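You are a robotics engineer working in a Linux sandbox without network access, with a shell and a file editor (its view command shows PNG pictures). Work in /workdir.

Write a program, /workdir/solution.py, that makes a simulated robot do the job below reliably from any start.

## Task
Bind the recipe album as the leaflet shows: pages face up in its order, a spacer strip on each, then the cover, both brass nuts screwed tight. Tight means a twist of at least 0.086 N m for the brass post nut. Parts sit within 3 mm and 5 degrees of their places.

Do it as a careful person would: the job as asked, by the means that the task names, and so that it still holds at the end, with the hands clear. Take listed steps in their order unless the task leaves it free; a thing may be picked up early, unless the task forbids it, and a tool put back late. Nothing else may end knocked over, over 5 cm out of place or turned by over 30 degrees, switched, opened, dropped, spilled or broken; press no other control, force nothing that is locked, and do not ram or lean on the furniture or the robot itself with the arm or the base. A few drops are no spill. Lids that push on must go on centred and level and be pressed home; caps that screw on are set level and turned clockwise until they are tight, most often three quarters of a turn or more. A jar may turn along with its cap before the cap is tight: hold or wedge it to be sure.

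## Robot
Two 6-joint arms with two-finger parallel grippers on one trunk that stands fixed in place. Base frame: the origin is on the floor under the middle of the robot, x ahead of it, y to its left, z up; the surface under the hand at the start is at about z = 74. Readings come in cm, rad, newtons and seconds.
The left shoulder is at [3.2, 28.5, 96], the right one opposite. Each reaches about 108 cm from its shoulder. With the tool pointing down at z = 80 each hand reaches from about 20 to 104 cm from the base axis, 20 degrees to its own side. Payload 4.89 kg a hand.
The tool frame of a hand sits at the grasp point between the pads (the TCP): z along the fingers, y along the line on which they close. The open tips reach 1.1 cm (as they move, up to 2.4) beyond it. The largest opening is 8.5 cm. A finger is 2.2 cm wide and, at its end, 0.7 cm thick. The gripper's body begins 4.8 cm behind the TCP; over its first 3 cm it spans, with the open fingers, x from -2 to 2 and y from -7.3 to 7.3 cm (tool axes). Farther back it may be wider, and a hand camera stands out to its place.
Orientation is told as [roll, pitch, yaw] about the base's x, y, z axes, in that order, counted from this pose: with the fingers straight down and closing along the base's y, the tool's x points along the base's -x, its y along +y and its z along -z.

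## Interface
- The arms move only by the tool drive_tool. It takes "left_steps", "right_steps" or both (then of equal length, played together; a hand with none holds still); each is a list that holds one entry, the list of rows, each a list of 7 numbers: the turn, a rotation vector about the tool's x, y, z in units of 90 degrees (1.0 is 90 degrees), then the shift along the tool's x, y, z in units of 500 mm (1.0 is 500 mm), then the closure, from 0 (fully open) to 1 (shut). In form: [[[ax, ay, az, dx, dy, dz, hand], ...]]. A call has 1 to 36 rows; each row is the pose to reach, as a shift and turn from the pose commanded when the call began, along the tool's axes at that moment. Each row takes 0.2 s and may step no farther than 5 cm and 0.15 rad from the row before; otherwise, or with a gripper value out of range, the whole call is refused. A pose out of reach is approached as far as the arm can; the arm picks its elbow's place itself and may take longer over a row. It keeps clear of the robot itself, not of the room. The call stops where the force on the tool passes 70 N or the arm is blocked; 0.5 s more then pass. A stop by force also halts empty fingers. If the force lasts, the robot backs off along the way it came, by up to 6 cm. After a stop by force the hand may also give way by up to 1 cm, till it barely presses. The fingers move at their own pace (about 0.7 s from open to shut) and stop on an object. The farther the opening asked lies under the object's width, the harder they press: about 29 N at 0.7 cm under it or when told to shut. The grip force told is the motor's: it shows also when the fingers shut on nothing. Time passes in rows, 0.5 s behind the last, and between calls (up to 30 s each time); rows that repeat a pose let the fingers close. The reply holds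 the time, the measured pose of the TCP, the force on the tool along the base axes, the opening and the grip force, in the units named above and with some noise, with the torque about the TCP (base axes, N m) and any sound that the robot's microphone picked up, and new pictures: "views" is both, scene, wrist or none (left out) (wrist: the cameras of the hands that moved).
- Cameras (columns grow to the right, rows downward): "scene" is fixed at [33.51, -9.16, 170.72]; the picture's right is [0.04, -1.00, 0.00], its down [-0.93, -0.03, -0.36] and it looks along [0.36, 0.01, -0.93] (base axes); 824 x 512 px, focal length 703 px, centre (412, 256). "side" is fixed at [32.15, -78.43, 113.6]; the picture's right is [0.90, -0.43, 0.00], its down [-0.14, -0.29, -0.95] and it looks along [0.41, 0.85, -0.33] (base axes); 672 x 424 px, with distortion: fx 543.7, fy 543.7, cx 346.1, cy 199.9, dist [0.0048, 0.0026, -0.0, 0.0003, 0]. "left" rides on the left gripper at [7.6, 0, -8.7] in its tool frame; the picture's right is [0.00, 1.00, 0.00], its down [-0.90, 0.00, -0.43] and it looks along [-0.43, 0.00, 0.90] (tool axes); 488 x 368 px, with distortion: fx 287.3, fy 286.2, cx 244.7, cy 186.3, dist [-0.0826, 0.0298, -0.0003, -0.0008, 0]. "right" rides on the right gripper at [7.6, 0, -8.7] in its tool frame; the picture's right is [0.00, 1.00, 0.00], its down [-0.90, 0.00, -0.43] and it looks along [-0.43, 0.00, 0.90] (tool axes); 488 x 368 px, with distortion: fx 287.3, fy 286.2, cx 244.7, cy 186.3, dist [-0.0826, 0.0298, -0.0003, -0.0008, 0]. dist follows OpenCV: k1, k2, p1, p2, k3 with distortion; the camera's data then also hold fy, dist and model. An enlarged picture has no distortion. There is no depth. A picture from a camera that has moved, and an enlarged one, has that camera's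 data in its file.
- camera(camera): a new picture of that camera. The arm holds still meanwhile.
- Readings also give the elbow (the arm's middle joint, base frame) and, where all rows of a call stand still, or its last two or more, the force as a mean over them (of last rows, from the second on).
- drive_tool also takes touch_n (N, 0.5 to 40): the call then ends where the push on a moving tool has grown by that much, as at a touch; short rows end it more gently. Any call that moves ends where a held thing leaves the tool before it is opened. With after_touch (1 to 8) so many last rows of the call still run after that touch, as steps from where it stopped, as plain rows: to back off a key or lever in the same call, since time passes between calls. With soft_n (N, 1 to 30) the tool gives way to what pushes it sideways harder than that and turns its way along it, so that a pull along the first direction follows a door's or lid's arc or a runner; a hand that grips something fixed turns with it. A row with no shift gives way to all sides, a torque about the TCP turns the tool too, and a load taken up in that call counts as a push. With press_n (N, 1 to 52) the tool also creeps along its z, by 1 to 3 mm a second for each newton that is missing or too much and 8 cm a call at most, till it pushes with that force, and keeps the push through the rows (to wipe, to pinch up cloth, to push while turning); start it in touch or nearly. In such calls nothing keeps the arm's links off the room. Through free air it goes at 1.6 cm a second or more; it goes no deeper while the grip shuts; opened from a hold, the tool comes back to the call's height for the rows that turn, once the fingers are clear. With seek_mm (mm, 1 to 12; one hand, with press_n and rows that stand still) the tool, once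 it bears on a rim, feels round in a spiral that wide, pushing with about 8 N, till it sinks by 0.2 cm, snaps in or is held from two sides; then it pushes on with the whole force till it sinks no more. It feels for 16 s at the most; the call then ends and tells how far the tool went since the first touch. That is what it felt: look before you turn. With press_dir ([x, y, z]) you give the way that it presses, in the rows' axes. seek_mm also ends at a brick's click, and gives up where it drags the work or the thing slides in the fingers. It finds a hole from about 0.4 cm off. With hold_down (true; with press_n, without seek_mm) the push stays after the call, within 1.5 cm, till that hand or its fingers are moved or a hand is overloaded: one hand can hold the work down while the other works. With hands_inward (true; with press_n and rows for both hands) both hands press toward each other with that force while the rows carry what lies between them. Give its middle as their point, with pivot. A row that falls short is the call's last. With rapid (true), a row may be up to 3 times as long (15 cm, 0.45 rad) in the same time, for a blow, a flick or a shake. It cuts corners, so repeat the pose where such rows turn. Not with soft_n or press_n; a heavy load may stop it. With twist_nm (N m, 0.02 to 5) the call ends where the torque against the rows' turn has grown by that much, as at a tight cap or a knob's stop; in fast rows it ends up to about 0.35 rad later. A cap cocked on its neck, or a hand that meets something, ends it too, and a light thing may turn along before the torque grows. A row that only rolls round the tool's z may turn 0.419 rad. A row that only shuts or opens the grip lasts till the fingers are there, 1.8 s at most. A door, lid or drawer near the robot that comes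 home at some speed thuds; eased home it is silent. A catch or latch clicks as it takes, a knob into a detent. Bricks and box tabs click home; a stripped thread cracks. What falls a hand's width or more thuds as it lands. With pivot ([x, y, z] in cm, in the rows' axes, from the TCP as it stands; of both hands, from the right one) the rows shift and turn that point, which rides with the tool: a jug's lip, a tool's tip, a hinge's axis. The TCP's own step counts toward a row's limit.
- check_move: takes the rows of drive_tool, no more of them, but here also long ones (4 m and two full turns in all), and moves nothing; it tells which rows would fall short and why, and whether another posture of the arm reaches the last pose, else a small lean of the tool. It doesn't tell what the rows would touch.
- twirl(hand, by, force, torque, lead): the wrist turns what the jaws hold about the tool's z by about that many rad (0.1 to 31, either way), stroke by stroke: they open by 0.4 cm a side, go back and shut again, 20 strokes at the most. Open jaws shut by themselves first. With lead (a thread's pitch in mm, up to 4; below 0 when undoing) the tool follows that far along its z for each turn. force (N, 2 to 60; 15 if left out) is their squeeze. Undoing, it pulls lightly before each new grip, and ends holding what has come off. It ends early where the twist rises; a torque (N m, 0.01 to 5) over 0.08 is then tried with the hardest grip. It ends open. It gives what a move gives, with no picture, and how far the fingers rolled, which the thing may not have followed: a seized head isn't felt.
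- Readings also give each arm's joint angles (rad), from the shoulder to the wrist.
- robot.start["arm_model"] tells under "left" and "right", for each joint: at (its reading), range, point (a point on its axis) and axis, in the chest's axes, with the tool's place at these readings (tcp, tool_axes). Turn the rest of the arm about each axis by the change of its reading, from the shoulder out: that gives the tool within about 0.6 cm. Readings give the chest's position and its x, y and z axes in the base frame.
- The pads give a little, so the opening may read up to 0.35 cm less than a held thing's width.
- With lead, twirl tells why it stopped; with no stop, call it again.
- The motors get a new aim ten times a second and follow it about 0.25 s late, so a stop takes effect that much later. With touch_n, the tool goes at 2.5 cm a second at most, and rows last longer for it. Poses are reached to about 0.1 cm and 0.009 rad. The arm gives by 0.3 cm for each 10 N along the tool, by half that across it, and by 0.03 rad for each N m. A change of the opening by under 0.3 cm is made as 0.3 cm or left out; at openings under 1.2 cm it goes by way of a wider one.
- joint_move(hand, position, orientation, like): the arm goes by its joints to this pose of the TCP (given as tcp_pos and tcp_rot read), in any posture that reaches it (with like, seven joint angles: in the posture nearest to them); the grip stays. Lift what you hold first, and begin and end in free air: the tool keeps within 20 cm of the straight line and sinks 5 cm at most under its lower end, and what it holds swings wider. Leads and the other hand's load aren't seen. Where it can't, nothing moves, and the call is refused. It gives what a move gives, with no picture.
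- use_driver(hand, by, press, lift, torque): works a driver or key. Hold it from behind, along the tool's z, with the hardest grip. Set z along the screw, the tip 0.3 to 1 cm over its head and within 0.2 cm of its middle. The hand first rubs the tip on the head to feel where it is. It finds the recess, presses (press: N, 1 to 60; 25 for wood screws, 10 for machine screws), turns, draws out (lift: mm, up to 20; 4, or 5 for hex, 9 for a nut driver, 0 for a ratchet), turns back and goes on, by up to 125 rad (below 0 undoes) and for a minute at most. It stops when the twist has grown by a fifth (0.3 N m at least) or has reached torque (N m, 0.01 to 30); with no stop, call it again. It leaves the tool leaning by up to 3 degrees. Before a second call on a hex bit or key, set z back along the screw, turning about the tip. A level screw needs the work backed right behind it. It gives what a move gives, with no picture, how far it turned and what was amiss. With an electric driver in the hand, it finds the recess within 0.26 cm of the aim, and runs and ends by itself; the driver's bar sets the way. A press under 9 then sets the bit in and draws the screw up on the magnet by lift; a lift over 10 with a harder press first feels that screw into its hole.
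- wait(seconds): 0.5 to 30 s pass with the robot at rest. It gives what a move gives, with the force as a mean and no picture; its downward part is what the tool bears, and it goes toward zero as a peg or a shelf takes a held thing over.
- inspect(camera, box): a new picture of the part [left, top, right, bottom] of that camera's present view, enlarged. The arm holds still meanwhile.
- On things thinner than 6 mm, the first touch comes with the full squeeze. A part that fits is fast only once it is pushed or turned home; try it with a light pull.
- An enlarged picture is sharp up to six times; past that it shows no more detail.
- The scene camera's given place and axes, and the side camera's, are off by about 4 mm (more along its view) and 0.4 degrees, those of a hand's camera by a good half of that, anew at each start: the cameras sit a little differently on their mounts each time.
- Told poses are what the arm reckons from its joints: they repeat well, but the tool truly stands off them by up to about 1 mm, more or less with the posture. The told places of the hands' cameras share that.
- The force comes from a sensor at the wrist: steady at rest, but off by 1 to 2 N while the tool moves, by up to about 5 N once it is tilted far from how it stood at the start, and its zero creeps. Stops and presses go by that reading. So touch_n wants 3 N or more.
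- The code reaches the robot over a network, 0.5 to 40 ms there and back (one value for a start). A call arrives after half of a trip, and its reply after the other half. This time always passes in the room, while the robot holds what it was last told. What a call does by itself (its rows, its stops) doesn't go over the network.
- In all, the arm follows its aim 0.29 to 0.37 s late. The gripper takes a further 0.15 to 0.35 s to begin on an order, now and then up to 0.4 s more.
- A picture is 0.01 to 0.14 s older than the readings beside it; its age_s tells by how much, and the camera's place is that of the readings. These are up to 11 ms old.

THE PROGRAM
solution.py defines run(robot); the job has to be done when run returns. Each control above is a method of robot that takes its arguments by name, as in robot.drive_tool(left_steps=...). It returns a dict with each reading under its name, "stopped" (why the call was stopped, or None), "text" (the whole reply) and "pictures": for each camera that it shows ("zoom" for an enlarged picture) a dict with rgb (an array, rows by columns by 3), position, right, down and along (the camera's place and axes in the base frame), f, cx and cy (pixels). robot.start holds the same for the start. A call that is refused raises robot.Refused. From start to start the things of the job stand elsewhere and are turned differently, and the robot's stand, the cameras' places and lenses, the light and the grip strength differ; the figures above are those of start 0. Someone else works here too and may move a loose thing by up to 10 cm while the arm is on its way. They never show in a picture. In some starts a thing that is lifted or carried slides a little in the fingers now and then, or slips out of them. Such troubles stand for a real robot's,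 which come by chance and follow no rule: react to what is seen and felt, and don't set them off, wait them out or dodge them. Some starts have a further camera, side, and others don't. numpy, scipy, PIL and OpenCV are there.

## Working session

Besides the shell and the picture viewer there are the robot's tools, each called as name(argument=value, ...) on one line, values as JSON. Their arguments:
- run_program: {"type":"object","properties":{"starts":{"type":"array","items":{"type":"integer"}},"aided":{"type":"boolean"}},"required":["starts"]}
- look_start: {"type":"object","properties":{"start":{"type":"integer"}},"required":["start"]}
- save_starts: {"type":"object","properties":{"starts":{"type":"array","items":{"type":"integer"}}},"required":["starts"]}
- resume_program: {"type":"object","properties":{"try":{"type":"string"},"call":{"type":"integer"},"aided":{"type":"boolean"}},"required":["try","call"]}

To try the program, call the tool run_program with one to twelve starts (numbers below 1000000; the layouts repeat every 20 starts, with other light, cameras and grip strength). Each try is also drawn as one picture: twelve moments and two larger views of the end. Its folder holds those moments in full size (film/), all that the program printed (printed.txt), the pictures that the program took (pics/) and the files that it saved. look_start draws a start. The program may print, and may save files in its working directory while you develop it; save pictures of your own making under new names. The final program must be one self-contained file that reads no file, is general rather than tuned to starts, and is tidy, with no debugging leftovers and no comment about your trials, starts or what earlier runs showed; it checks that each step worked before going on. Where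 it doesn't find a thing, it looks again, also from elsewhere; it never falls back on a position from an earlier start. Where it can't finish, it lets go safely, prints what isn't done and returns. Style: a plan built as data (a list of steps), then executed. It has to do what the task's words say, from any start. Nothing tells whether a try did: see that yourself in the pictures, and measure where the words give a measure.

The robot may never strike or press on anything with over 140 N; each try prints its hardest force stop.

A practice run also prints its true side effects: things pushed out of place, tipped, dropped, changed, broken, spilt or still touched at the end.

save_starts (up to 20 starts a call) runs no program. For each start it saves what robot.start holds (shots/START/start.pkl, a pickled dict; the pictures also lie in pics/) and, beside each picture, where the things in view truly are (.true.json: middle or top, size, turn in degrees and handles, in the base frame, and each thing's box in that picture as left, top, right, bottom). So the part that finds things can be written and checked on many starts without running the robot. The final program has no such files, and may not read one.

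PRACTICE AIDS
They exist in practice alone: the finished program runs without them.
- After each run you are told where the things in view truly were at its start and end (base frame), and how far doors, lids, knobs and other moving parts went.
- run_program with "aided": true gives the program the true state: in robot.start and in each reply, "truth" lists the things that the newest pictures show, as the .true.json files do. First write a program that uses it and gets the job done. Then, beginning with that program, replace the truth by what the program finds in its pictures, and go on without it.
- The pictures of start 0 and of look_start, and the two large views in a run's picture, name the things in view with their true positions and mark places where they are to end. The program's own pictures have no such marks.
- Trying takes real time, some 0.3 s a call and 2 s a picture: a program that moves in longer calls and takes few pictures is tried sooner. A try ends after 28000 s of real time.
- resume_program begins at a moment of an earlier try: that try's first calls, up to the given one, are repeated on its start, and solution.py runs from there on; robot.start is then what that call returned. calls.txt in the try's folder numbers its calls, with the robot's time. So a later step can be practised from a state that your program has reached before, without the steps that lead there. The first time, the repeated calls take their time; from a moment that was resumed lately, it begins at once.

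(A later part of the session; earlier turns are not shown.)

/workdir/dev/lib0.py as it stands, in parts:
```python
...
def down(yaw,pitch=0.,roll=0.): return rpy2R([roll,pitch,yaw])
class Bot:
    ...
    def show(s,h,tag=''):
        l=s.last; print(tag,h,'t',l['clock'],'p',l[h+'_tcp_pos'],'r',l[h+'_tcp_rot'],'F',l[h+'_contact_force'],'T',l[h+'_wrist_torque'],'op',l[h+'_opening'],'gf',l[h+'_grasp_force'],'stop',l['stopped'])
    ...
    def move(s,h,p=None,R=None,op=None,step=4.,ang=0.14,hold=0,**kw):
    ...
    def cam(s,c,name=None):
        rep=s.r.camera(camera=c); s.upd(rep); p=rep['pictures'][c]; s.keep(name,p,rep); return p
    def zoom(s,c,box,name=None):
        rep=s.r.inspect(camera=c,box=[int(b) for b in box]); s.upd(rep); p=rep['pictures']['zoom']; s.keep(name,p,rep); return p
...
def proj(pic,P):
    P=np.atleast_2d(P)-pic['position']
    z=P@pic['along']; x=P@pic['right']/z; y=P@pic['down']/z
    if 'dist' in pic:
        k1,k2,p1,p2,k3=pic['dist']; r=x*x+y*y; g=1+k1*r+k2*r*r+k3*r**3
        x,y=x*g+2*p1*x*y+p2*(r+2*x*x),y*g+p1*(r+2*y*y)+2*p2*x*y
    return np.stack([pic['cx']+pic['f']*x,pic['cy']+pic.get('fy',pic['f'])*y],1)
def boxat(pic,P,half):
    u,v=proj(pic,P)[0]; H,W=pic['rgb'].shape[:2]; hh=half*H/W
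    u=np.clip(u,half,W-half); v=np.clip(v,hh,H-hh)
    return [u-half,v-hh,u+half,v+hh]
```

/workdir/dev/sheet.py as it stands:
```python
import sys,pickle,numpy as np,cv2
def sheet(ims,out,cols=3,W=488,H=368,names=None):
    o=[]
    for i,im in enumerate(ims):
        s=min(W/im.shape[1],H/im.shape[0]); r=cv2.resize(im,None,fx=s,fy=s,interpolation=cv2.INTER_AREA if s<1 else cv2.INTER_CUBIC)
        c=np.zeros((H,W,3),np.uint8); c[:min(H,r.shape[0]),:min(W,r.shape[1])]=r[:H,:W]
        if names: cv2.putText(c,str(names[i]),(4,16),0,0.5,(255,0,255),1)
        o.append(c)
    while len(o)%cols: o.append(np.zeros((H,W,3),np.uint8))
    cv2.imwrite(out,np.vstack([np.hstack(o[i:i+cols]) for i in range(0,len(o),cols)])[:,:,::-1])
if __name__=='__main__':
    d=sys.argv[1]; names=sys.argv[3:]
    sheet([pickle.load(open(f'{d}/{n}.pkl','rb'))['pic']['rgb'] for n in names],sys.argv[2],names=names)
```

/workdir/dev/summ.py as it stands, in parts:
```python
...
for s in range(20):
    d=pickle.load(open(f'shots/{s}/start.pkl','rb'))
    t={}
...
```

View /workdir/dev/a1.png

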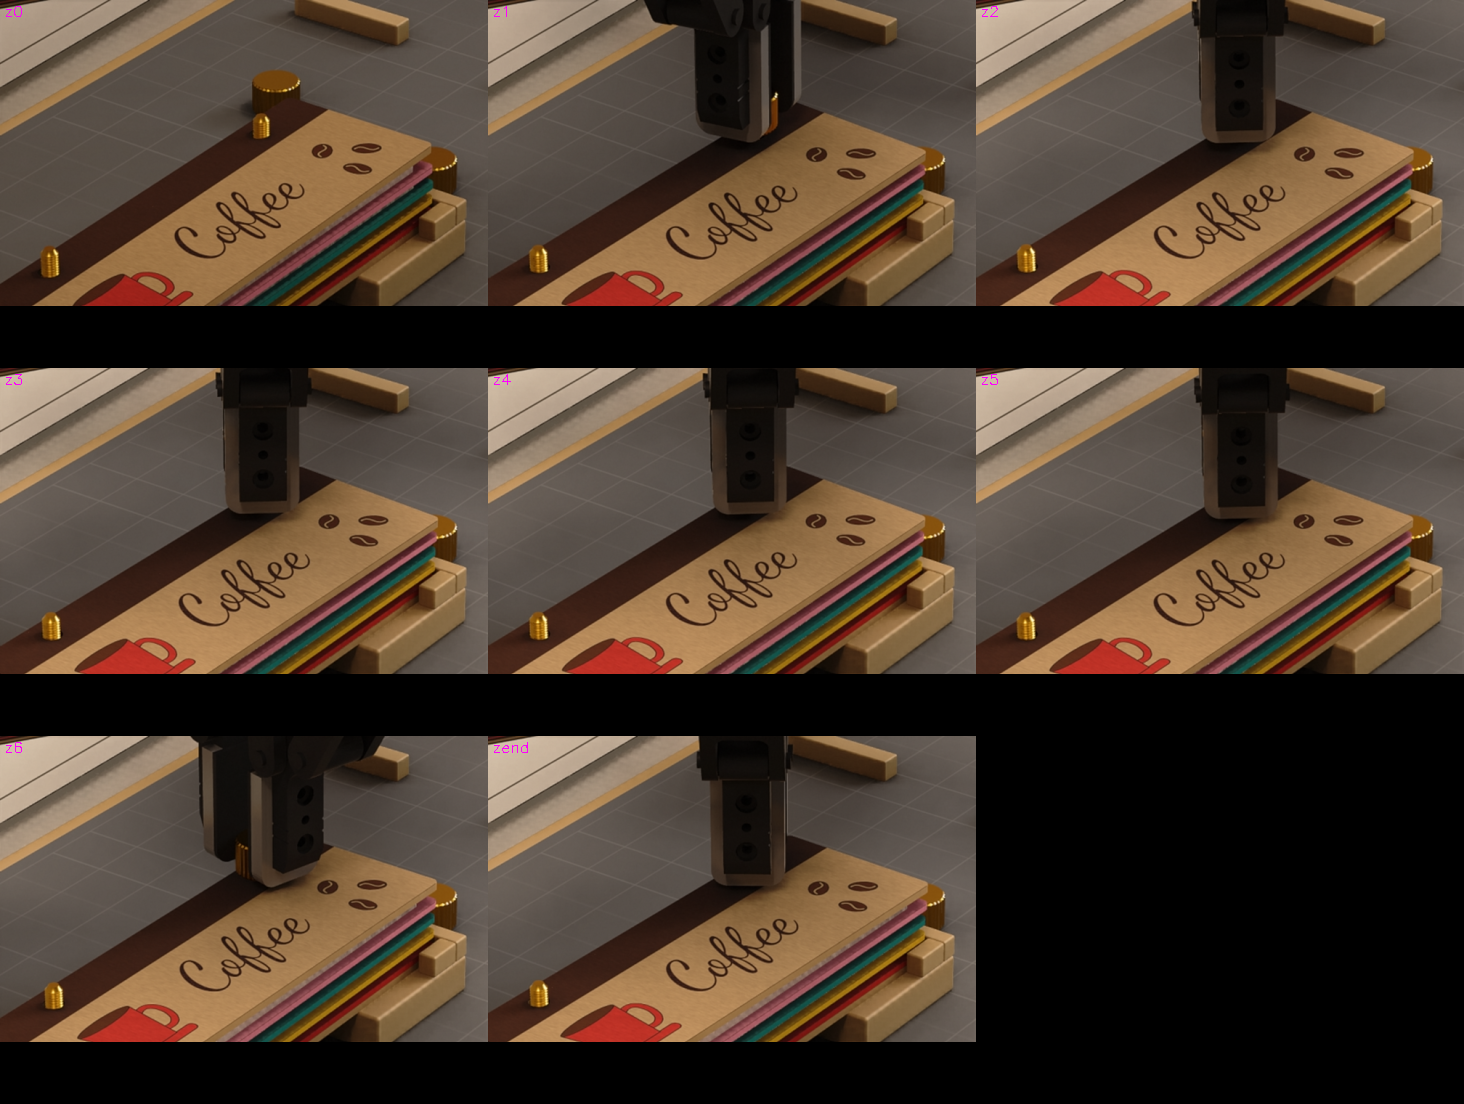

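```bash
cd /workdir; cat > dev/e6.py <<'E'
def run(robot):
    b=Bot(robot); t0=time.time()
    T=robot.start['truth']
    def get(n,T): return [t for t in T if n in t['name']]
    B=np.array(get('board',T)[0]['centre']); B[2]=0; A=B+[1,0,0]
    park={'left':[48,B[1]+42,98],'right':[48,B[1]-42,98]}
    for h in park: b.move(h,park[h],down(0))
    b.cam('scene','scene'); T=b.last['truth']
    h='right'
    b.move(h,B+[-2,-4,103],down(0,-0.65),hold=1); b.show(h,'leaf'); b.cam(h,'leaf')
    nuts=[np.array(t['centre']) for t in get('nut',T)]
    for h,sg in (('right',1),('left',-1)):
        for k,yaw in enumerate([-sg*np.pi/2,0,sg*np.pi/2]):
            b.move(h,A+[0,0,84],down(yaw),hold=1); p=b.cam(h,f'{h}_alb{k}')
            if k==2:
                for j in (0,1): b.zoom(h,boxat(p,A+[2,10*j-5,79.2],41),f'{h}_post{j}')
        spots=[('strip',[-7.5,0]),('yellow',[9.7,-23]),('cover',[0.5,-23])] if h=='right' else [('red',[9.7,23]),('pink',[0,23]),('teal',[-9.7,23])]
        for n,o in spots:
            b.move(h,B+[o[0],o[1],83],down(sg*np.pi/2),hold=1); b.cam(h,f'{h}_{n}')
        for i,c in enumerate(nuts):
            if (c[1]>0)!=(h=='left'): continue
            for j,s in enumerate((-1,1)):
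                R=down(0,-0.15)
                cam=c+np.array([-4.5,s*5,18])
                b.move(h,cam-R@[7.6,0,-8.7]+[-3,0,0],R,hold=1); b.show(h,f'nut{i} {cam-R@[7.6,0,-8.7]}')
                p=b.cam(h,f'nut{i}_{j}'); b.zoom(h,boxat(p,c,61),f'nut{i}_{j}z')
        b.move(h,park[h],down(0))
    print('real',time.time()-t0,b.last['clock'])
E
sed -i 's/cam=c+np.array(\[-4.5,s\*5,18\])/cam=c+np.array([-4.5,s*5,20])/' dev/e6.py; cat dev/lib0.py dev/e6.py > solution.py
```

```text
(no output)
```

run_program(starts=[0,2,5,15,18,19], aided=true)

```text
start 0: the program ran to its end; ended at 53 s after 47 calls; force stops 0; side effects: none; picture: runs/007_start0/film.png
truly, at the start (base frame, cm): red recipe page middle [77.7, 19.0, 76.1], turned -90.0 degrees; spacer strip middle [60.5, -4.0, 76.0], turned -90.0 degrees; yellow recipe page middle [77.7, -27.0, 76.1], turned -90.0 degrees; spacer strip middle [56.0, -4.0, 76.0], turned -90.0 degrees; teal recipe page middle [58.3, 19.0, 76.1], turned -90.0 degrees; spacer strip middle [60.5, -27.0, 76.0], turned -90.0 degrees; pink recipe page middle [68.0, 19.0, 76.1], turned -90.0 degrees; spacer strip middle [56.0, -27.0, 76.0], turned -90.0 degrees; album title cover middle [68.5, -27.0, 76.0], turned -90.0 degrees; brass post nut middle [75.0, -14.4, 75.6], turned 31.0 degrees; brass post nut middle [76.9, -3.2, 75.6], turned 61.0 degrees; album back cover middle [69.0, -4.0, 77.9], turned -90.0 degrees; grey project board middle [68.0, -4.0, 75.5], turned -90.0 degrees
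truly, at the end (base frame, cm): red recipe page middle [77.7, 19.0, 76.1], turned -90.0 degrees; spacer strip middle [60.5, -4.0, 76.0], turned -90.0 degrees; yellow recipe page middle [77.7, -27.0, 76.1], turned -90.0 degrees; spacer strip middle [56.0, -4.0, 76.0], turned -90.0 degrees; teal recipe page middle [58.3, 19.0, 76.1], turned -90.0 degrees; spacer strip middle [60.5, -27.0, 76.0], turned -90.0 degrees; pink recipe page middle [68.0, 19.0, 76.1], turned -90.0 degrees; spacer strip middle [56.0, -27.0, 76.0], turned -90.0 degrees; album title cover middle [68.5, -27.0, 76.0], turned -90.0 degrees; brass post nut middle [75.0, -14.4, 75.6], turned 31.0 degrees; brass post nut middle [76.9, -3.2, 75.6], turned 61.0 degrees
leaf right t 7.0 p [66.14, -8.0, 102.87] r [-0.005, -0.642, -0.004] F [-0.9, -1.4, 2.0] T [0.11, -0.04, 0.12] op 8.5 gf 0.1 stop None
nut0 [ 79.31477194 -19.4         88.13342143] right t 25.9 p [76.29, -19.34, 88.11] r [-0.005, -0.154, 0.002] F [0.0, -0.5, 0.3] T [0.06, -0.02, 0.01] op 8.5 gf 0.0 stop None
nut0 [79.31477194 -9.4        88.13342143] right t 27.4 p [76.27, -9.44, 88.12] r [0.002, -0.152, 0.002] F [0.2, -0.5, 0.1] T [0.07, 0.01, 0.01] op 8.5 gf 0.0 stop None
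nut1 [81.21477194 -8.2        88.13342143] right t 28.6 p [78.24, -8.2, 88.15] r [0.0, -0.148, 0.002] F [-0.3, -0.4, 0.4] T [0.05, -0.05, 0.0] op 8.5 gf 0.1 stop None
nut1 [81.21477194  1.8        88.13342143] right t 30.2 p [78.24, 1.86, 88.13] r [0.0, -0.148, 0.002] F [-0.2, -0.3, 0.6] T [0.05, -0.04, 0.01] op 8.5 gf 0.0 stop None
real 42.93424153327942 52.8

start 2: the program ran to its end; ended at 50 s after 47 calls; force stops 0; side effects: none; picture: runs/007_start2/film.png
truly, at the start (base frame, cm): red recipe page middle [72.7, 14.0, 76.1], turned -90.0 degrees; spacer strip middle [55.5, -9.0, 76.0], turned -90.0 degrees; yellow recipe page middle [72.7, -32.0, 76.1], turned -90.0 degrees; spacer strip middle [51.0, -9.0, 76.0], turned -90.0 degrees; teal recipe page middle [53.3, 14.0, 76.1], turned -90.0 degrees; spacer strip middle [55.5, -32.0, 76.0], turned -90.0 degrees; pink recipe page middle [63.0, 14.0, 76.1], turned -90.0 degrees; spacer strip middle [51.0, -32.0, 76.0], turned -90.0 degrees; album title cover middle [63.5, -32.0, 76.0], turned -90.0 degrees; brass post nut middle [71.3, 2.0, 75.6], turned -8.0 degrees; brass post nut middle [80.6, 1.7, 74.5], turned -114.0 degrees; album back cover middle [64.0, -9.0, 77.9], turned -90.0 degrees; grey project board middle [63.0, -9.0, 75.5], turned -90.0 degrees
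truly, at the end (base frame, cm): red recipe page middle [72.7, 14.0, 76.1], turned -90.0 degrees; spacer strip middle [55.5, -9.0, 76.0], turned -90.0 degrees; yellow recipe page middle [72.7, -32.0, 76.1], turned -90.0 degrees; spacer strip middle [51.0, -9.0, 76.0], turned -90.0 degrees; teal recipe page middle [53.3, 14.0, 76.1], turned -90.0 degrees; spacer strip middle [55.5, -32.0, 76.0], turned -90.0 degrees; pink recipe page middle [63.0, 14.0, 76.1], turned -90.0 degrees; spacer strip middle [51.0, -32.0, 76.0], turned -90.0 degrees; album title cover middle [63.5, -32.0, 76.0], turned -90.0 degrees; brass post nut middle [71.3, 2.0, 75.6], turned -8.0 degrees; brass post nut middle [80.6, 1.7, 74.5], turned -114.0 degrees
leaf right t 6.5 p [60.98, -12.93, 102.68] r [-0.012, -0.649, 0.009] F [-1.5, 0.0, 4.5] T [-0.02, 0.18, 0.01] op 8.51 gf 0.0 stop None
nut0 [75.61477194 -3.         88.13342143] left t 42.4 p [72.69, -2.99, 88.21] r [0.002, -0.154, 0.009] F [-0.7, -0.6, 0.2] T [0.08, -0.09, 0.01] op 8.51 gf 0.0 stop None
nut0 [75.61477194  7.         88.13342143] left t 43.9 p [72.68, 7.06, 88.2] r [0.0, -0.155, -0.002] F [-0.2, -0.5, 0.0] T [0.08, -0.03, 0.0] op 8.51 gf 0.1 stop None
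nut1 [84.91477194 -3.3        87.03342143] left t 45.5 p [81.84, -3.35, 86.92] r [0.0, -0.145, -0.002] F [-0.1, -0.4, -0.3] T [0.08, -0.03, 0.01] op 8.51 gf 0.1 stop None
nut1 [84.91477194  6.7        87.03342143] left t 46.9 p [81.97, 6.7, 87.07] r [-0.002, -0.149, 0.0] F [0.2, -0.6, -0.1] T [0.09, 0.02, 0.02] op 8.51 gf 0.0 stop None
real 43.519179582595825 49.9

start 5: the program ran to its end; ended at 53 s after 47 calls; force stops 0; side effects: none; picture: runs/007_start5/film.png
truly, at the start (base frame, cm): red recipe page middle [72.7, 24.0, 76.1], turned -90.0 degrees; spacer strip middle [55.5, 1.0, 76.0], turned -90.0 degrees; yellow recipe page middle [72.7, -22.0, 76.1], turned -90.0 degrees; spacer strip middle [51.0, 1.0, 76.0], turned -90.0 degrees; teal recipe page middle [53.3, 24.0, 76.1], turned -90.0 degrees; spacer strip middle [55.5, -22.0, 76.0], turned -90.0 degrees; pink recipe page middle [63.0, 24.0, 76.1], turned -90.0 degrees; spacer strip middle [51.0, -22.0, 76.0], turned -90.0 degrees; album title cover middle [63.5, -22.0, 76.0], turned -90.0 degrees; brass post nut middle [75.5, -6.8, 75.6], turned -91.0 degrees; brass post nut middle [79.7, 0.0, 74.5], turned -130.0 degrees; album back cover middle [64.0, 1.0, 77.9], turned -90.0 degrees; grey project board middle [63.0, 1.0, 75.5], turned -90.0 degrees; album leaflet middle [92.0, 1.0, 87.3], turned -90.0 degrees
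truly, at the end (base frame, cm): red recipe page middle [72.7, 24.0, 76.1], turned -90.0 degrees; spacer strip middle [55.5, 1.0, 76.0], turned -90.0 degrees; yellow recipe page middle [72.7, -22.0, 76.1], turned -90.0 degrees; spacer strip middle [51.0, 1.0, 76.0], turned -90.0 degrees; teal recipe page middle [53.3, 24.0, 76.1], turned -90.0 degrees; spacer strip middle [55.5, -22.0, 76.0], turned -90.0 degrees; pink recipe page middle [63.0, 24.0, 76.1], turned -90.0 degrees; spacer strip middle [51.0, -22.0, 76.0], turned -90.0 degrees; album title cover middle [63.5, -22.0, 76.0], turned -90.0 degrees; brass post nut middle [75.5, -6.8, 75.6], turned -91.0 degrees; brass post nut middle [79.7, 0.0, 74.5], turned -130.0 degrees
leaf right t 7.2 p [60.99, -2.89, 102.87] r [-0.002, -0.649, 0.0] F [0.8, 1.3, 0.3] T [-0.2, 0.13, -0.13] op 8.53 gf 0.0 stop None
nut0 [ 79.81477194 -11.8         88.13342143] right t 26.0 p [76.81, -11.76, 88.18] r [0.001, -0.148, 0.003] F [-0.1, 0.0, 0.3] T [-0.02, -0.02, -0.01] op 8.53 gf 0.1 stop None
nut0 [79.81477194 -1.8        88.13342143] right t 27.5 p [76.8, -1.79, 88.06] r [0.0, -0.148, 0.005] F [0.1, 0.3, -0.1] T [-0.07, 0.0, 0.01] op 8.53 gf 0.1 stop None
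nut1 [84.01477194 -5.         87.03342143] right t 28.9 p [80.98, -5.01, 87.07] r [0.002, -0.148, -0.004] F [0.0, 0.6, 0.0] T [-0.12, 0.01, 0.01] op 8.53 gf 0.0 stop None
nut1 [84.01477194  5.         87.03342143] right t 30.5 p [80.96, 5.0, 86.96] r [-0.004, -0.158, -0.002] F [-0.4, 0.2, 0.0] T [-0.06, -0.06, 0.01] op 8.53 gf 0.1 stop None
real 43.57165598869324 52.9

start 15: the program ran to its end; ended at 50 s after 47 calls; force stops 0; side effects: none; picture: runs/007_start15/film.png
truly, at the start (base frame, cm): red recipe page middle [72.7, 24.0, 76.1], turned -90.0 degrees; spacer strip middle [55.5, 1.0, 76.0], turned -90.0 degrees; yellow recipe page middle [72.7, -22.0, 76.1], turned -90.0 degrees; spacer strip middle [51.0, 1.0, 76.0], turned -90.0 degrees; teal recipe page middle [53.3, 24.0, 76.1], turned -90.0 degrees; spacer strip middle [55.5, -22.0, 76.0], turned -90.0 degrees; pink recipe page middle [63.0, 24.0, 76.1], turned -90.0 degrees; spacer strip middle [51.0, -22.0, 76.0], turned -90.0 degrees; album title cover middle [63.5, -22.0, 76.0], turned -90.0 degrees; brass post nut middle [79.6, 13.5, 74.8], turned -99.0 degrees; brass post nut middle [69.6, 2.8, 75.6], turned -6.0 degrees; album back cover middle [64.0, 1.0, 77.9], turned -90.0 degrees; grey project board middle [63.0, 1.0, 75.5], turned -90.0 degrees; album leaflet middle [91.9, -7.8, 87.3], turned -92.0 degrees
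truly, at the end (base frame, cm): red recipe page middle [72.7, 24.0, 76.1], turned -90.0 degrees; spacer strip middle [55.5, 1.0, 76.0], turned -90.0 degrees; yellow recipe page middle [72.7, -22.0, 76.1], turned -90.0 degrees; spacer strip middle [51.0, 1.0, 76.0], turned -90.0 degrees; teal recipe page middle [53.3, 24.0, 76.1], turned -90.0 degrees; spacer strip middle [55.5, -22.0, 76.0], turned -90.0 degrees; pink recipe page middle [63.0, 24.0, 76.1], turned -90.0 degrees; spacer strip middle [51.0, -22.0, 76.0], turned -90.0 degrees; album title cover middle [63.5, -22.0, 76.0], turned -90.0 degrees; brass post nut middle [79.6, 13.5, 74.8], turned -99.0 degrees; brass post nut middle [69.6, 2.8, 75.6], turned -6.0 degrees
leaf right t 6.2 p [60.98, -2.93, 102.86] r [0.0, -0.646, 0.005] F [-1.0, -0.5, 0.0] T [0.03, -0.12, 0.05] op 8.51 gf 0.1 stop None
nut0 [83.91477194  8.5        87.33342143] left t 42.2 p [80.95, 8.61, 87.35] r [-0.005, -0.152, 0.004] F [0.6, 0.1, 0.0] T [-0.01, 0.07, -0.01] op 8.51 gf 0.1 stop None
nut0 [83.91477194 18.5        87.33342143] left t 43.6 p [80.89, 18.55, 87.43] r [0.0, -0.149, 0.002] F [0.3, -0.6, 0.0] T [0.09, 0.02, 0.0] op 8.51 gf 0.0 stop None
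nut1 [73.91477194 -2.2        88.13342143] left t 45.6 p [70.9, -2.25, 88.04] r [0.002, -0.147, 0.002] F [1.8, 0.3, -0.3] T [-0.03, 0.23, 0.0] op 8.51 gf 0.2 stop None
nut1 [73.91477194  7.8        88.13342143] left t 47.1 p [70.95, 7.85, 88.17] r [-0.002, -0.152, -0.005] F [1.1, -0.8, -0.2] T [0.11, 0.11, 0.02] op 8.51 gf 0.1 stop None
real 43.45914626121521 49.9

start 18: the program ran to its end; ended at 56 s after 47 calls; force stops 0; side effects: none; picture: runs/007_start18/film.png
truly, at the start (base frame, cm): red recipe page middle [82.7, 19.0, 76.1], turned -90.0 degrees; spacer strip middle [65.5, -4.0, 76.0], turned -90.0 degrees; yellow recipe page middle [82.7, -27.0, 76.1], turned -90.0 degrees; spacer strip middle [61.0, -4.0, 76.0], turned -90.0 degrees; teal recipe page middle [63.3, 19.0, 76.1], turned -90.0 degrees; spacer strip middle [65.5, -27.0, 76.0], turned -90.0 degrees; pink recipe page middle [73.0, 19.0, 76.1], turned -90.0 degrees; spacer strip middle [61.0, -27.0, 76.0], turned -90.0 degrees; album title cover middle [73.5, -27.0, 76.0], turned -90.0 degrees; brass post nut middle [90.9, 12.9, 74.8], turned -10.0 degrees; brass post nut middle [87.8, -9.9, 75.6], turned -172.0 degrees; album back cover middle [74.0, -4.0, 77.9], turned -90.0 degrees; grey project board middle [73.0, -4.0, 75.5], turned -90.0 degrees
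truly, at the end (base frame, cm): red recipe page middle [82.7, 19.0, 76.1], turned -90.0 degrees; spacer strip middle [65.5, -4.0, 76.0], turned -90.0 degrees; yellow recipe page middle [82.7, -27.0, 76.1], turned -90.0 degrees; spacer strip middle [61.0, -4.0, 76.0], turned -90.0 degrees; teal recipe page middle [63.3, 19.0, 76.1], turned -90.0 degrees; spacer strip middle [65.5, -27.0, 76.0], turned -90.0 degrees; pink recipe page middle [73.0, 19.0, 76.1], turned -90.0 degrees; spacer strip middle [61.0, -27.0, 76.0], turned -90.0 degrees; album title cover middle [73.5, -27.0, 76.0], turned -90.0 degrees; brass post nut middle [90.9, 12.9, 74.8], turned -10.0 degrees; brass post nut middle [87.8, -9.9, 75.6], turned -172.0 degrees
leaf right t 7.2 p [70.97, -7.98, 102.8] r [-0.005, -0.649, 0.003] F [-0.9, 1.3, 0.2] T [-0.16, -0.08, -0.11] op 8.53 gf 0.1 stop None
nut1 [ 92.11477194 -14.9         88.13342143] right t 26.3 p [89.06, -14.84, 88.0] r [-0.007, -0.147, 0.0] F [-0.3, 0.0, -0.1] T [-0.02, -0.04, 0.0] op 8.53 gf 0.0 stop None
nut1 [92.11477194 -4.9        88.13342143] right t 27.9 p [89.01, -4.86, 88.14] r [-0.002, -0.155, 0.009] F [0.6, -0.8, -0.3] T [0.1, 0.08, 0.02] op 8.53 gf 0.0 stop None
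nut0 [95.21477194  7.9        87.33342143] left t 51.0 p [92.12, 7.77, 87.28] r [0.0, -0.147, -0.008] F [-0.3, -0.2, 0.7] T [0.02, -0.04, 0.02] op 8.53 gf 0.0 stop None
nut0 [95.21477194 17.9        87.33342143] left t 52.5 p [92.21, 17.94, 87.31] r [-0.002, -0.148, 0.0] F [-0.4, -0.6, 0.0] T [0.1, -0.08, 0.03] op 8.53 gf 0.1 stop None
real 44.633965730667114 55.9

start 19: the program ran to its end; ended at 52 s after 47 calls; force stops 0; side effects: none; picture: runs/007_start19/film.png
truly, at the start (base frame, cm): red recipe page middle [82.7, 34.0, 76.1], turned -90.0 degrees; spacer strip middle [65.5, 11.0, 76.0], turned -90.0 degrees; yellow recipe page middle [82.7, -12.0, 76.1], turned -90.0 degrees; spacer strip middle [61.0, 11.0, 76.0], turned -90.0 degrees; teal recipe page middle [63.3, 34.0, 76.1], turned -90.0 degrees; spacer strip middle [65.5, -12.0, 76.0], turned -90.0 degrees; pink recipe page middle [73.0, 34.0, 76.1], turned -90.0 degrees; spacer strip middle [61.0, -12.0, 76.0], turned -90.0 degrees; album title cover middle [73.5, -12.0, 76.0], turned -90.0 degrees; brass post nut middle [91.8, 30.1, 74.8], turned 48.0 degrees; brass post nut middle [81.5, 1.9, 75.6], turned 150.0 degrees; album back cover middle [74.0, 11.0, 77.9], turned -90.0 degrees; grey project board middle [73.0, 11.0, 75.5], turned -90.0 degrees
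truly, at the end (base frame, cm): red recipe page middle [82.7, 34.0, 76.1], turned -90.0 degrees; spacer strip middle [65.5, 11.0, 76.0], turned -90.0 degrees; yellow recipe page middle [82.7, -12.0, 76.1], turned -90.0 degrees; spacer strip middle [61.0, 11.0, 76.0], turned -90.0 degrees; teal recipe page middle [63.3, 34.0, 76.1], turned -90.0 degrees; spacer strip middle [65.5, -12.0, 76.0], turned -90.0 degrees; pink recipe page middle [73.0, 34.0, 76.1], turned -90.0 degrees; spacer strip middle [61.0, -12.0, 76.0], turned -90.0 degrees; album title cover middle [73.5, -12.0, 76.0], turned -90.0 degrees; brass post nut middle [91.8, 30.1, 74.8], turned 48.0 degrees; brass post nut middle [81.5, 1.9, 75.6], turned 150.0 degrees
leaf right t 6.4 p [70.87, 7.03, 102.75] r [-0.002, -0.646, 0.005] F [-0.6, -0.3, 0.1] T [0.04, -0.08, 0.03] op 8.52 gf 0.0 stop None
nut0 [96.11477194 25.1        87.33342143] left t 42.1 p [93.11, 25.01, 87.28] r [0.002, -0.145, -0.003] F [-0.2, 0.9, 0.5] T [-0.13, -0.01, -0.02] op 8.52 gf 0.0 stop None
nut0 [96.11477194 35.1        87.33342143] left t 43.6 p [93.09, 35.14, 87.4] r [0.0, -0.154, -0.003] F [-0.1, 0.0, 0.4] T [0.01, 0.0, 0.0] op 8.52 gf 0.2 stop None
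nut1 [85.81477194 -3.1        88.13342143] left t 46.4 p [82.91, -3.24, 88.04] r [0.002, -0.153, 0.004] F [-0.1, 0.3, -0.2] T [-0.04, -0.01, -0.01] op 8.52 gf 0.1 stop None
nut1 [85.81477194  6.9        88.13342143] left t 47.8 p [82.87, 6.98, 88.18] r [0.002, -0.148, 0.004] F [0.4, -0.1, 0.6] T [0.02, 0.08, 0.0] op 8.52 gf 0.1 stop None
real 43.160524129867554 51.6
```

```bash
cd /workdir; ls -l --time-style=full-iso runs/007_*/scene.pkl | awk '{print $7,$9}'; cat > dev/s2.py <<'E'
import sys,pickle; sys.path.insert(0,'dev')
from sheet import sheet
def L(s,n): return pickle.load(open(f'runs/007_start{s}/{n}.pkl','rb'))['pic']['rgb']
S=[0,2,5,15,18,19]
it=[(s,'leaf') for s in S]+[(s,'right_alb2') for s in S]
sheet([L(*i) for i in it],'dev/a1.png',names=it)
it=[(2,'nut1_0z'),(5,'nut1_0z'),(15,'nut0_0z'),(18,'nut0_0'),(18,'nut0_0z'),(18,'nut0_1z'),(19,'nut0_0z'),(19,'nut0_1z'),(18,'nut1_0z'),(0,'nut0_0z'),(0,'right_post0'),(0,'right_post1')]
sheet([L(*i) for i in it],'dev/a2.png',names=it)
E
python3 dev/s2.py
```

```text
11:27:41.397189475 runs/007_start0/scene.pkl
11:27:55.639555526 runs/007_start15/scene.pkl
11:27:40.946510662 runs/007_start18/scene.pkl
11:27:54.620104947 runs/007_start19/scene.pkl
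11:27:41.121861542 runs/007_start2/scene.pkl
11:27:41.784503462 runs/007_start5/scene.pkl
```

View /workdir/dev/a1.png

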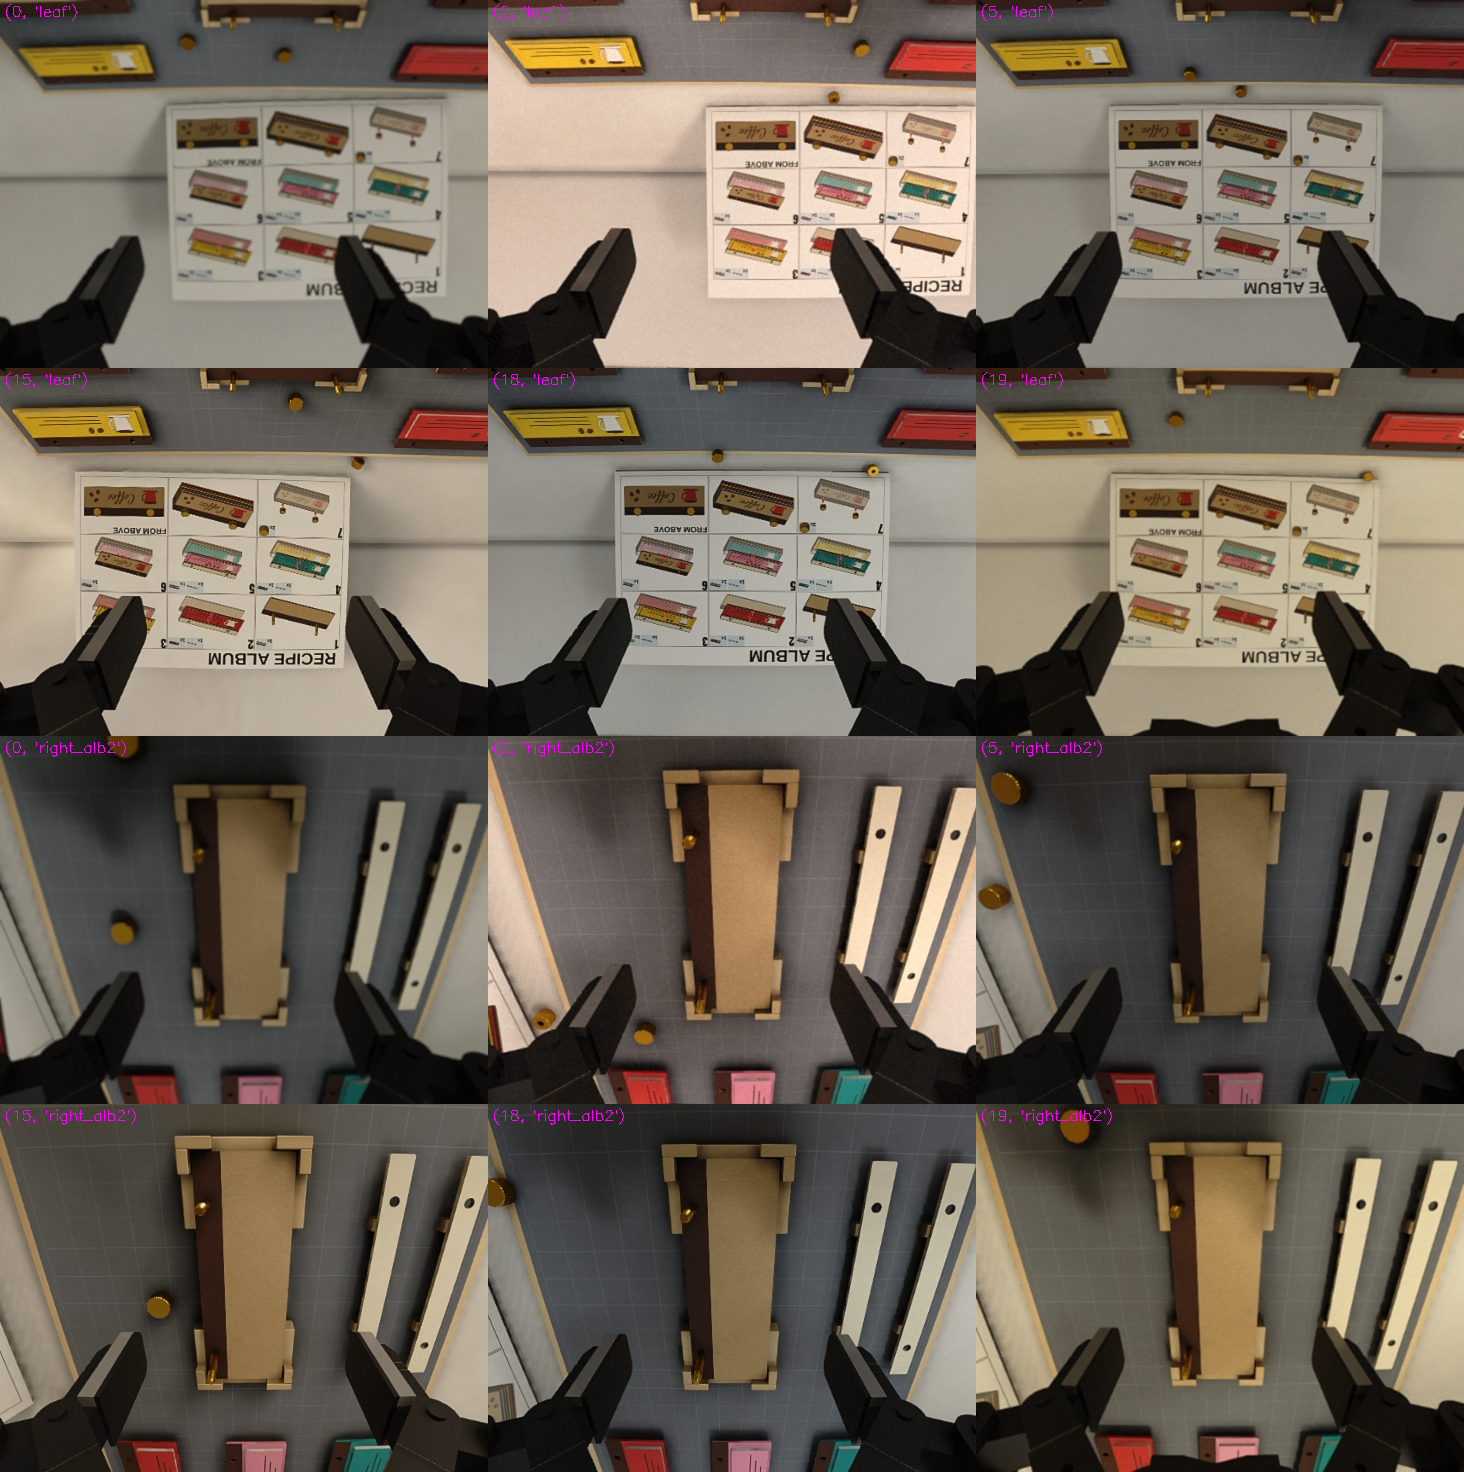

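View /workdir/dev/a2.png

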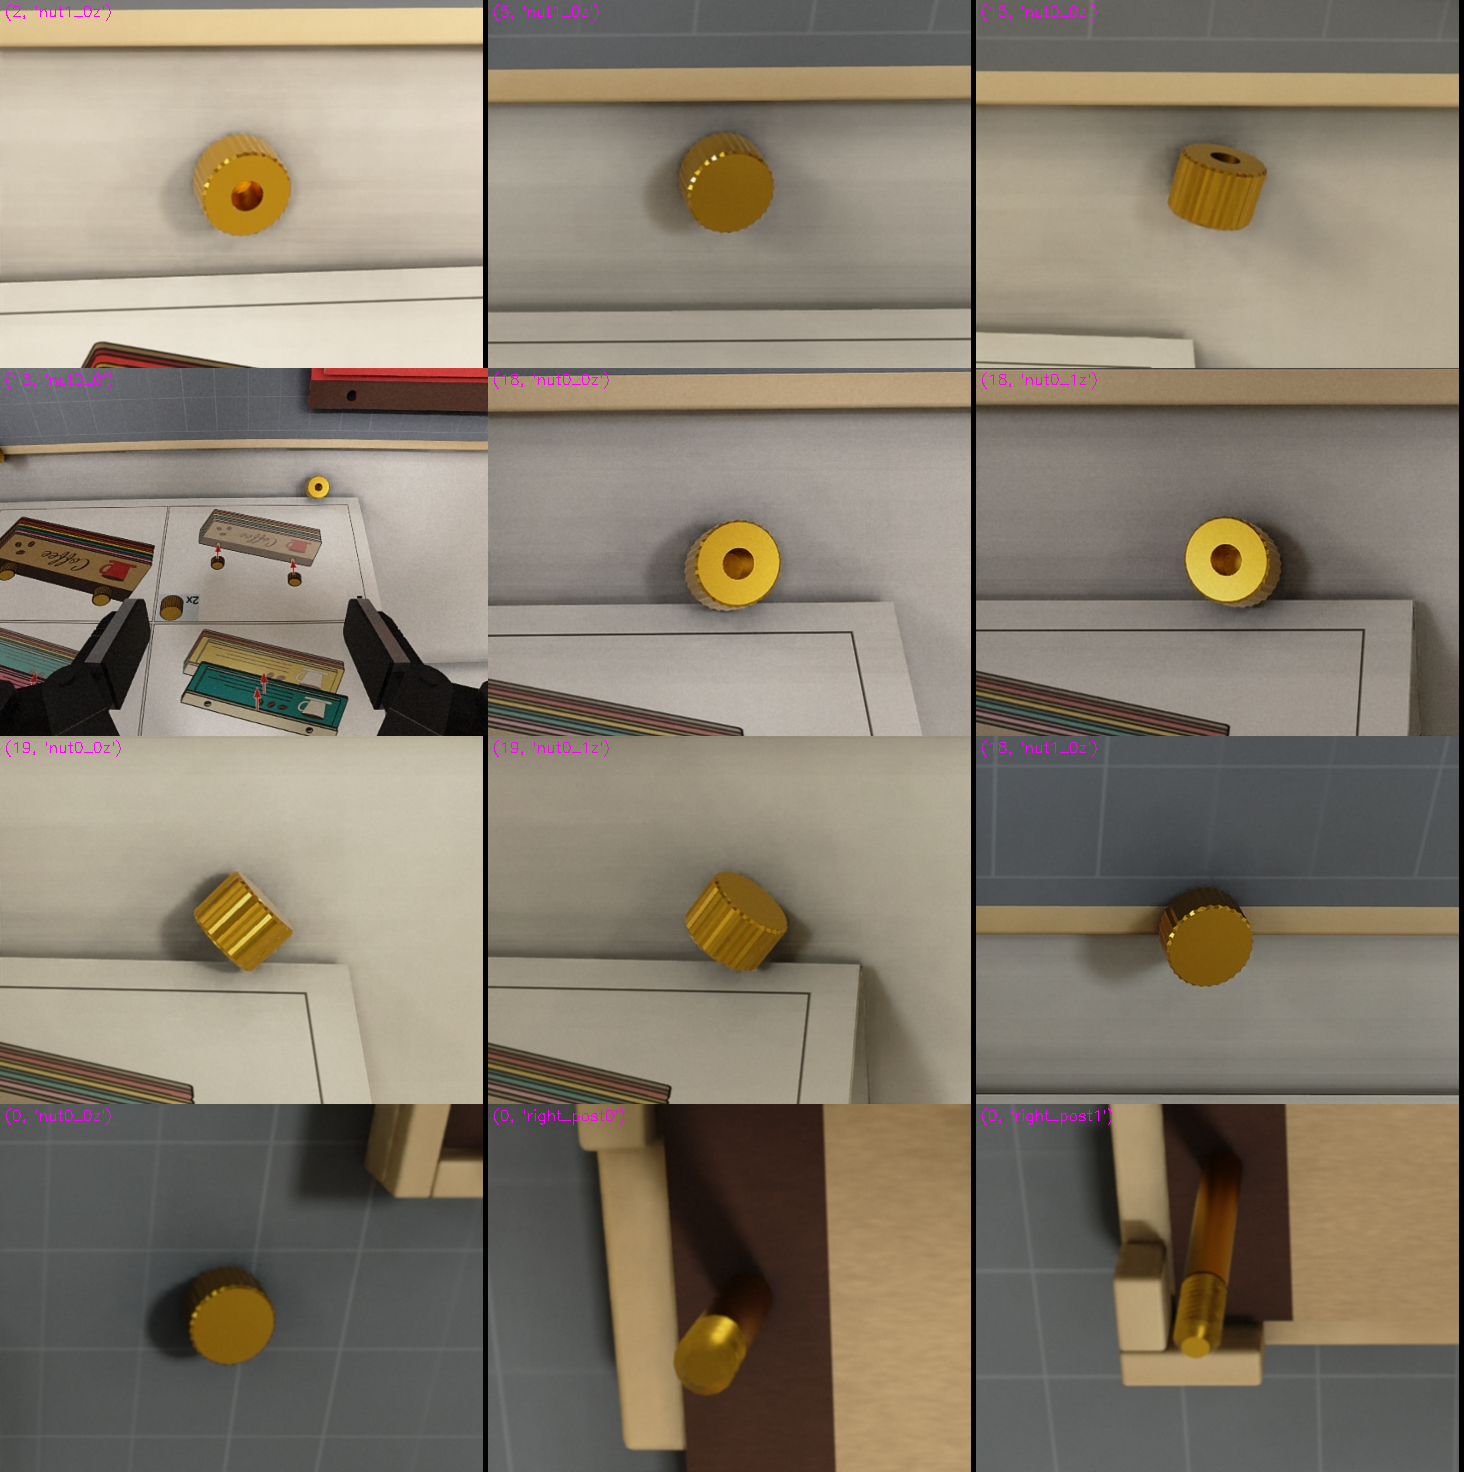

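```bash
cd /workdir; cat > dev/col.py <<'E'
import sys,pickle,json; sys.path.insert(0,'dev')
from lib0 import *
from collections import defaultdict
def truth(s):
    th={}
    for c in ['scene','left','right','side']:
        for x in json.load(open(f'shots/{s%20}/pics/000_{c}.true.json'))['things']: th[(x['name'],tuple(x['centre']))]=x
    return list(th.values())
def patch(p,c,hx,hy):
    g=np.array([[c[0]+x,c[1]+y,c[2]] for x in np.linspace(-hx,hx,7) for y in np.linspace(-hy,hy,15)])
    uv=np.round(proj(p,g)).astype(int); H,W=p['rgb'].shape[:2]
    ok=(uv[:,0]>=0)&(uv[:,0]<W)&(uv[:,1]>=0)&(uv[:,1]<(H if H>400 else 225))
    if ok.mean()<0.5: return None
    return np.median(p['rgb'][uv[ok,1],uv[ok,0]],0)
def feat(c): 
    l=np.log(c+10.); return np.array([l[0]-l[1],l[2]-l[1],l[1]])
if __name__=='__main__':
  D=defaultdict(list)
  for s in range(20):
    d=pickle.load(open(f'shots/{s}/start.pkl','rb')); T=truth(s)
    B=np.array([t for t in T if 'board' in t['name']][0]['centre']); B[2]=0
    for c in ['scene','left','right']:
        p=d['pictures'][c]
        ref=patch(p,B+[-5,(11.5 if c!='right' else -11.5),75.1],8,2)
        if ref is None: continue
        D['boardabs'].append(feat(ref))
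        for n,o,hx,hy in [('red',[9,21,76.4],1,4),('pink',[-.7,21,76.4],1,4),('teal',[-10.4,21,76.4],1,4),('yellow',[9,-25,76.4],1,4),('cover',[-.2,-25,76.1],1,4),('back',[.3,0,76.5],1,4),('table',[-20,0,74],2,15)]:
            v=patch(p,B+o,hx,hy)
            if v is not None: D[n].append(feat(v)-feat(ref))
  for s in [0,2,5,15,18,19]:
    T=truth(s);B=np.array([t for t in T if 'board' in t['name']][0]['centre']); B[2]=0
    for n in ['right_alb0','right_alb2','left_alb0','left_alb2']:
        p=pickle.load(open(f'runs/007_start{s}/{n}.pkl','rb'))['pic']
        ref=patch(p,B+[8,0,75.1],3,6)
        for n,o,hx,hy in [('spine',[3,0,76.5],.2,3),('strip',[-7.5,0,76.2],.2,3),('back2',[.3,0,76.5],1,4)]:
            v=patch(p,B+o,hx,hy)
            if v is not None: D[n].append(feat(v)-feat(ref))
    for n,k,o in [('left_red','red2',[9,23,76.4]),('left_pink','pink2',[-.7,23,76.4]),('left_teal','teal2',[-10.4,23,76.4]),('right_yellow','yellow2',[9,-23,76.4])]:
        p=pickle.load(open(f'runs/007_start{s}/{n}.pkl','rb'))['pic']
        ref=patch(p,B+[4.9 if o[0]>-5 else -4.9,o[1],75.1],1,6)
        D[k].append(feat(patch(p,B+o,1,5))-feat(ref))
  np.set_printoptions(precision=2,suppress=True)
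  for n,v in D.items():
    v=np.array(v); print(n,len(v),np.median(v,0),np.percentile(v,8,axis=0),np.percentile(v,92,axis=0))
E
python3 dev/col.py; cat > dev/rect.py <<'E'
import sys,pickle; sys.path.insert(0,'dev')
from lib0 import *
def rect(p,o,ex,ey,nx,ny,res):
    u,v=np.meshgrid((np.arange(nx)-nx/2+.5)*res,(np.arange(ny)-ny/2+.5)*res)
    P=np.array(o)+u[...,None]*np.array(ex)+v[...,None]*np.array(ey)
    uv=proj(p,P.reshape(-1,3)).reshape(ny,nx,2).astype(np.float32)
    im=cv2.remap(p['rgb'],uv[...,0],uv[...,1],cv2.INTER_CUBIC)
    return im
def grid(im,res,st=1):
    H,W=im.shape[:2]; im=im.copy()
    for k in range(-40,41):
        x=int(W/2+k*st/res); y=int(H/2+k*st/res)
        c=(0,0,255) if k%5==0 else (0,200,255)
        if 0<=x<W: im[::4,x]=c
        if 0<=y<H: im[y,::4]=c
    return im
if __name__=='__main__':
    L=lambda r,n: pickle.load(open(f'runs/{r}/{n}.pkl','rb'))['pic']
    a=grid(rect(L('007_start5','leaf'),[82.4+7.5,1,74.2+13],[0,-1,0],[-.5,0,-.866],1000,720,0.05),0.05)
    b=grid(rect(L('003_start4','y'),[72.7,-22,76.4],[0,-1,0],[-1,0,0],1000,400,0.018),0.018)
    c=grid(rect(L('003_start4','cv'),[63.5,-22,76.1],[0,-1,0],[-1,0,0],1000,400,0.018),0.018)
    cv2.imwrite('dev/a1.png',np.vstack([a,b,c])[:,:,::-1])
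E
python3 dev/rect.py
```

```text
boardabs 59 [ 0.01 -0.03  4.5 ] [-0.05 -0.1   4.32] [0.08 0.03 4.69]
red 34 [ 1.15 -0.12 -0.59] [ 1.09 -0.15 -0.75] [ 1.21 -0.09 -0.46]
pink 41 [0.43 0.09 0.29] [0.39 0.08 0.24] [0.46 0.12 0.4 ]
teal 38 [-1.03 -0.04  0.3 ] [-1.09 -0.06  0.23] [-0.96 -0.02  0.39]
yellow 32 [ 0.22 -1.35  0.45] [ 0.19 -1.45  0.3 ] [ 0.25 -1.14  0.67]
cover 37 [ 0.19 -0.34  0.3 ] [ 0.17 -0.43 -0.04] [ 0.24 -0.28  0.56]
back 51 [ 0.2  -0.36  0.31] [ 0.17 -0.4   0.22] [ 0.22 -0.33  0.44]
table 38 [ 0.03 -0.07  0.72] [ 0.02 -0.09  0.61] [ 0.06 -0.03  0.89]
spine 24 [ 0.39 -0.2  -0.74] [ 0.36 -0.23 -0.83] [ 0.42 -0.17 -0.67]
strip 24 [ 0.05 -0.12  0.83] [ 0.03 -0.15  0.72] [ 0.08 -0.09  0.95]
back2 24 [ 0.19 -0.33  0.45] [ 0.17 -0.35  0.37] [ 0.2  -0.3   0.53]
red2 6 [ 1.18 -0.13 -0.76] [ 1.13 -0.15 -0.81] [ 1.21 -0.11 -0.64]
pink2 6 [0.41 0.09 0.35] [0.36 0.08 0.22] [0.44 0.1  0.41]
teal2 6 [-0.99 -0.05  0.22] [-1.06 -0.06  0.17] [-0.91 -0.03  0.33]
yellow2 6 [ 0.24 -1.43  0.49] [ 0.23 -1.45  0.4 ] [ 0.27 -1.36  0.53]
```

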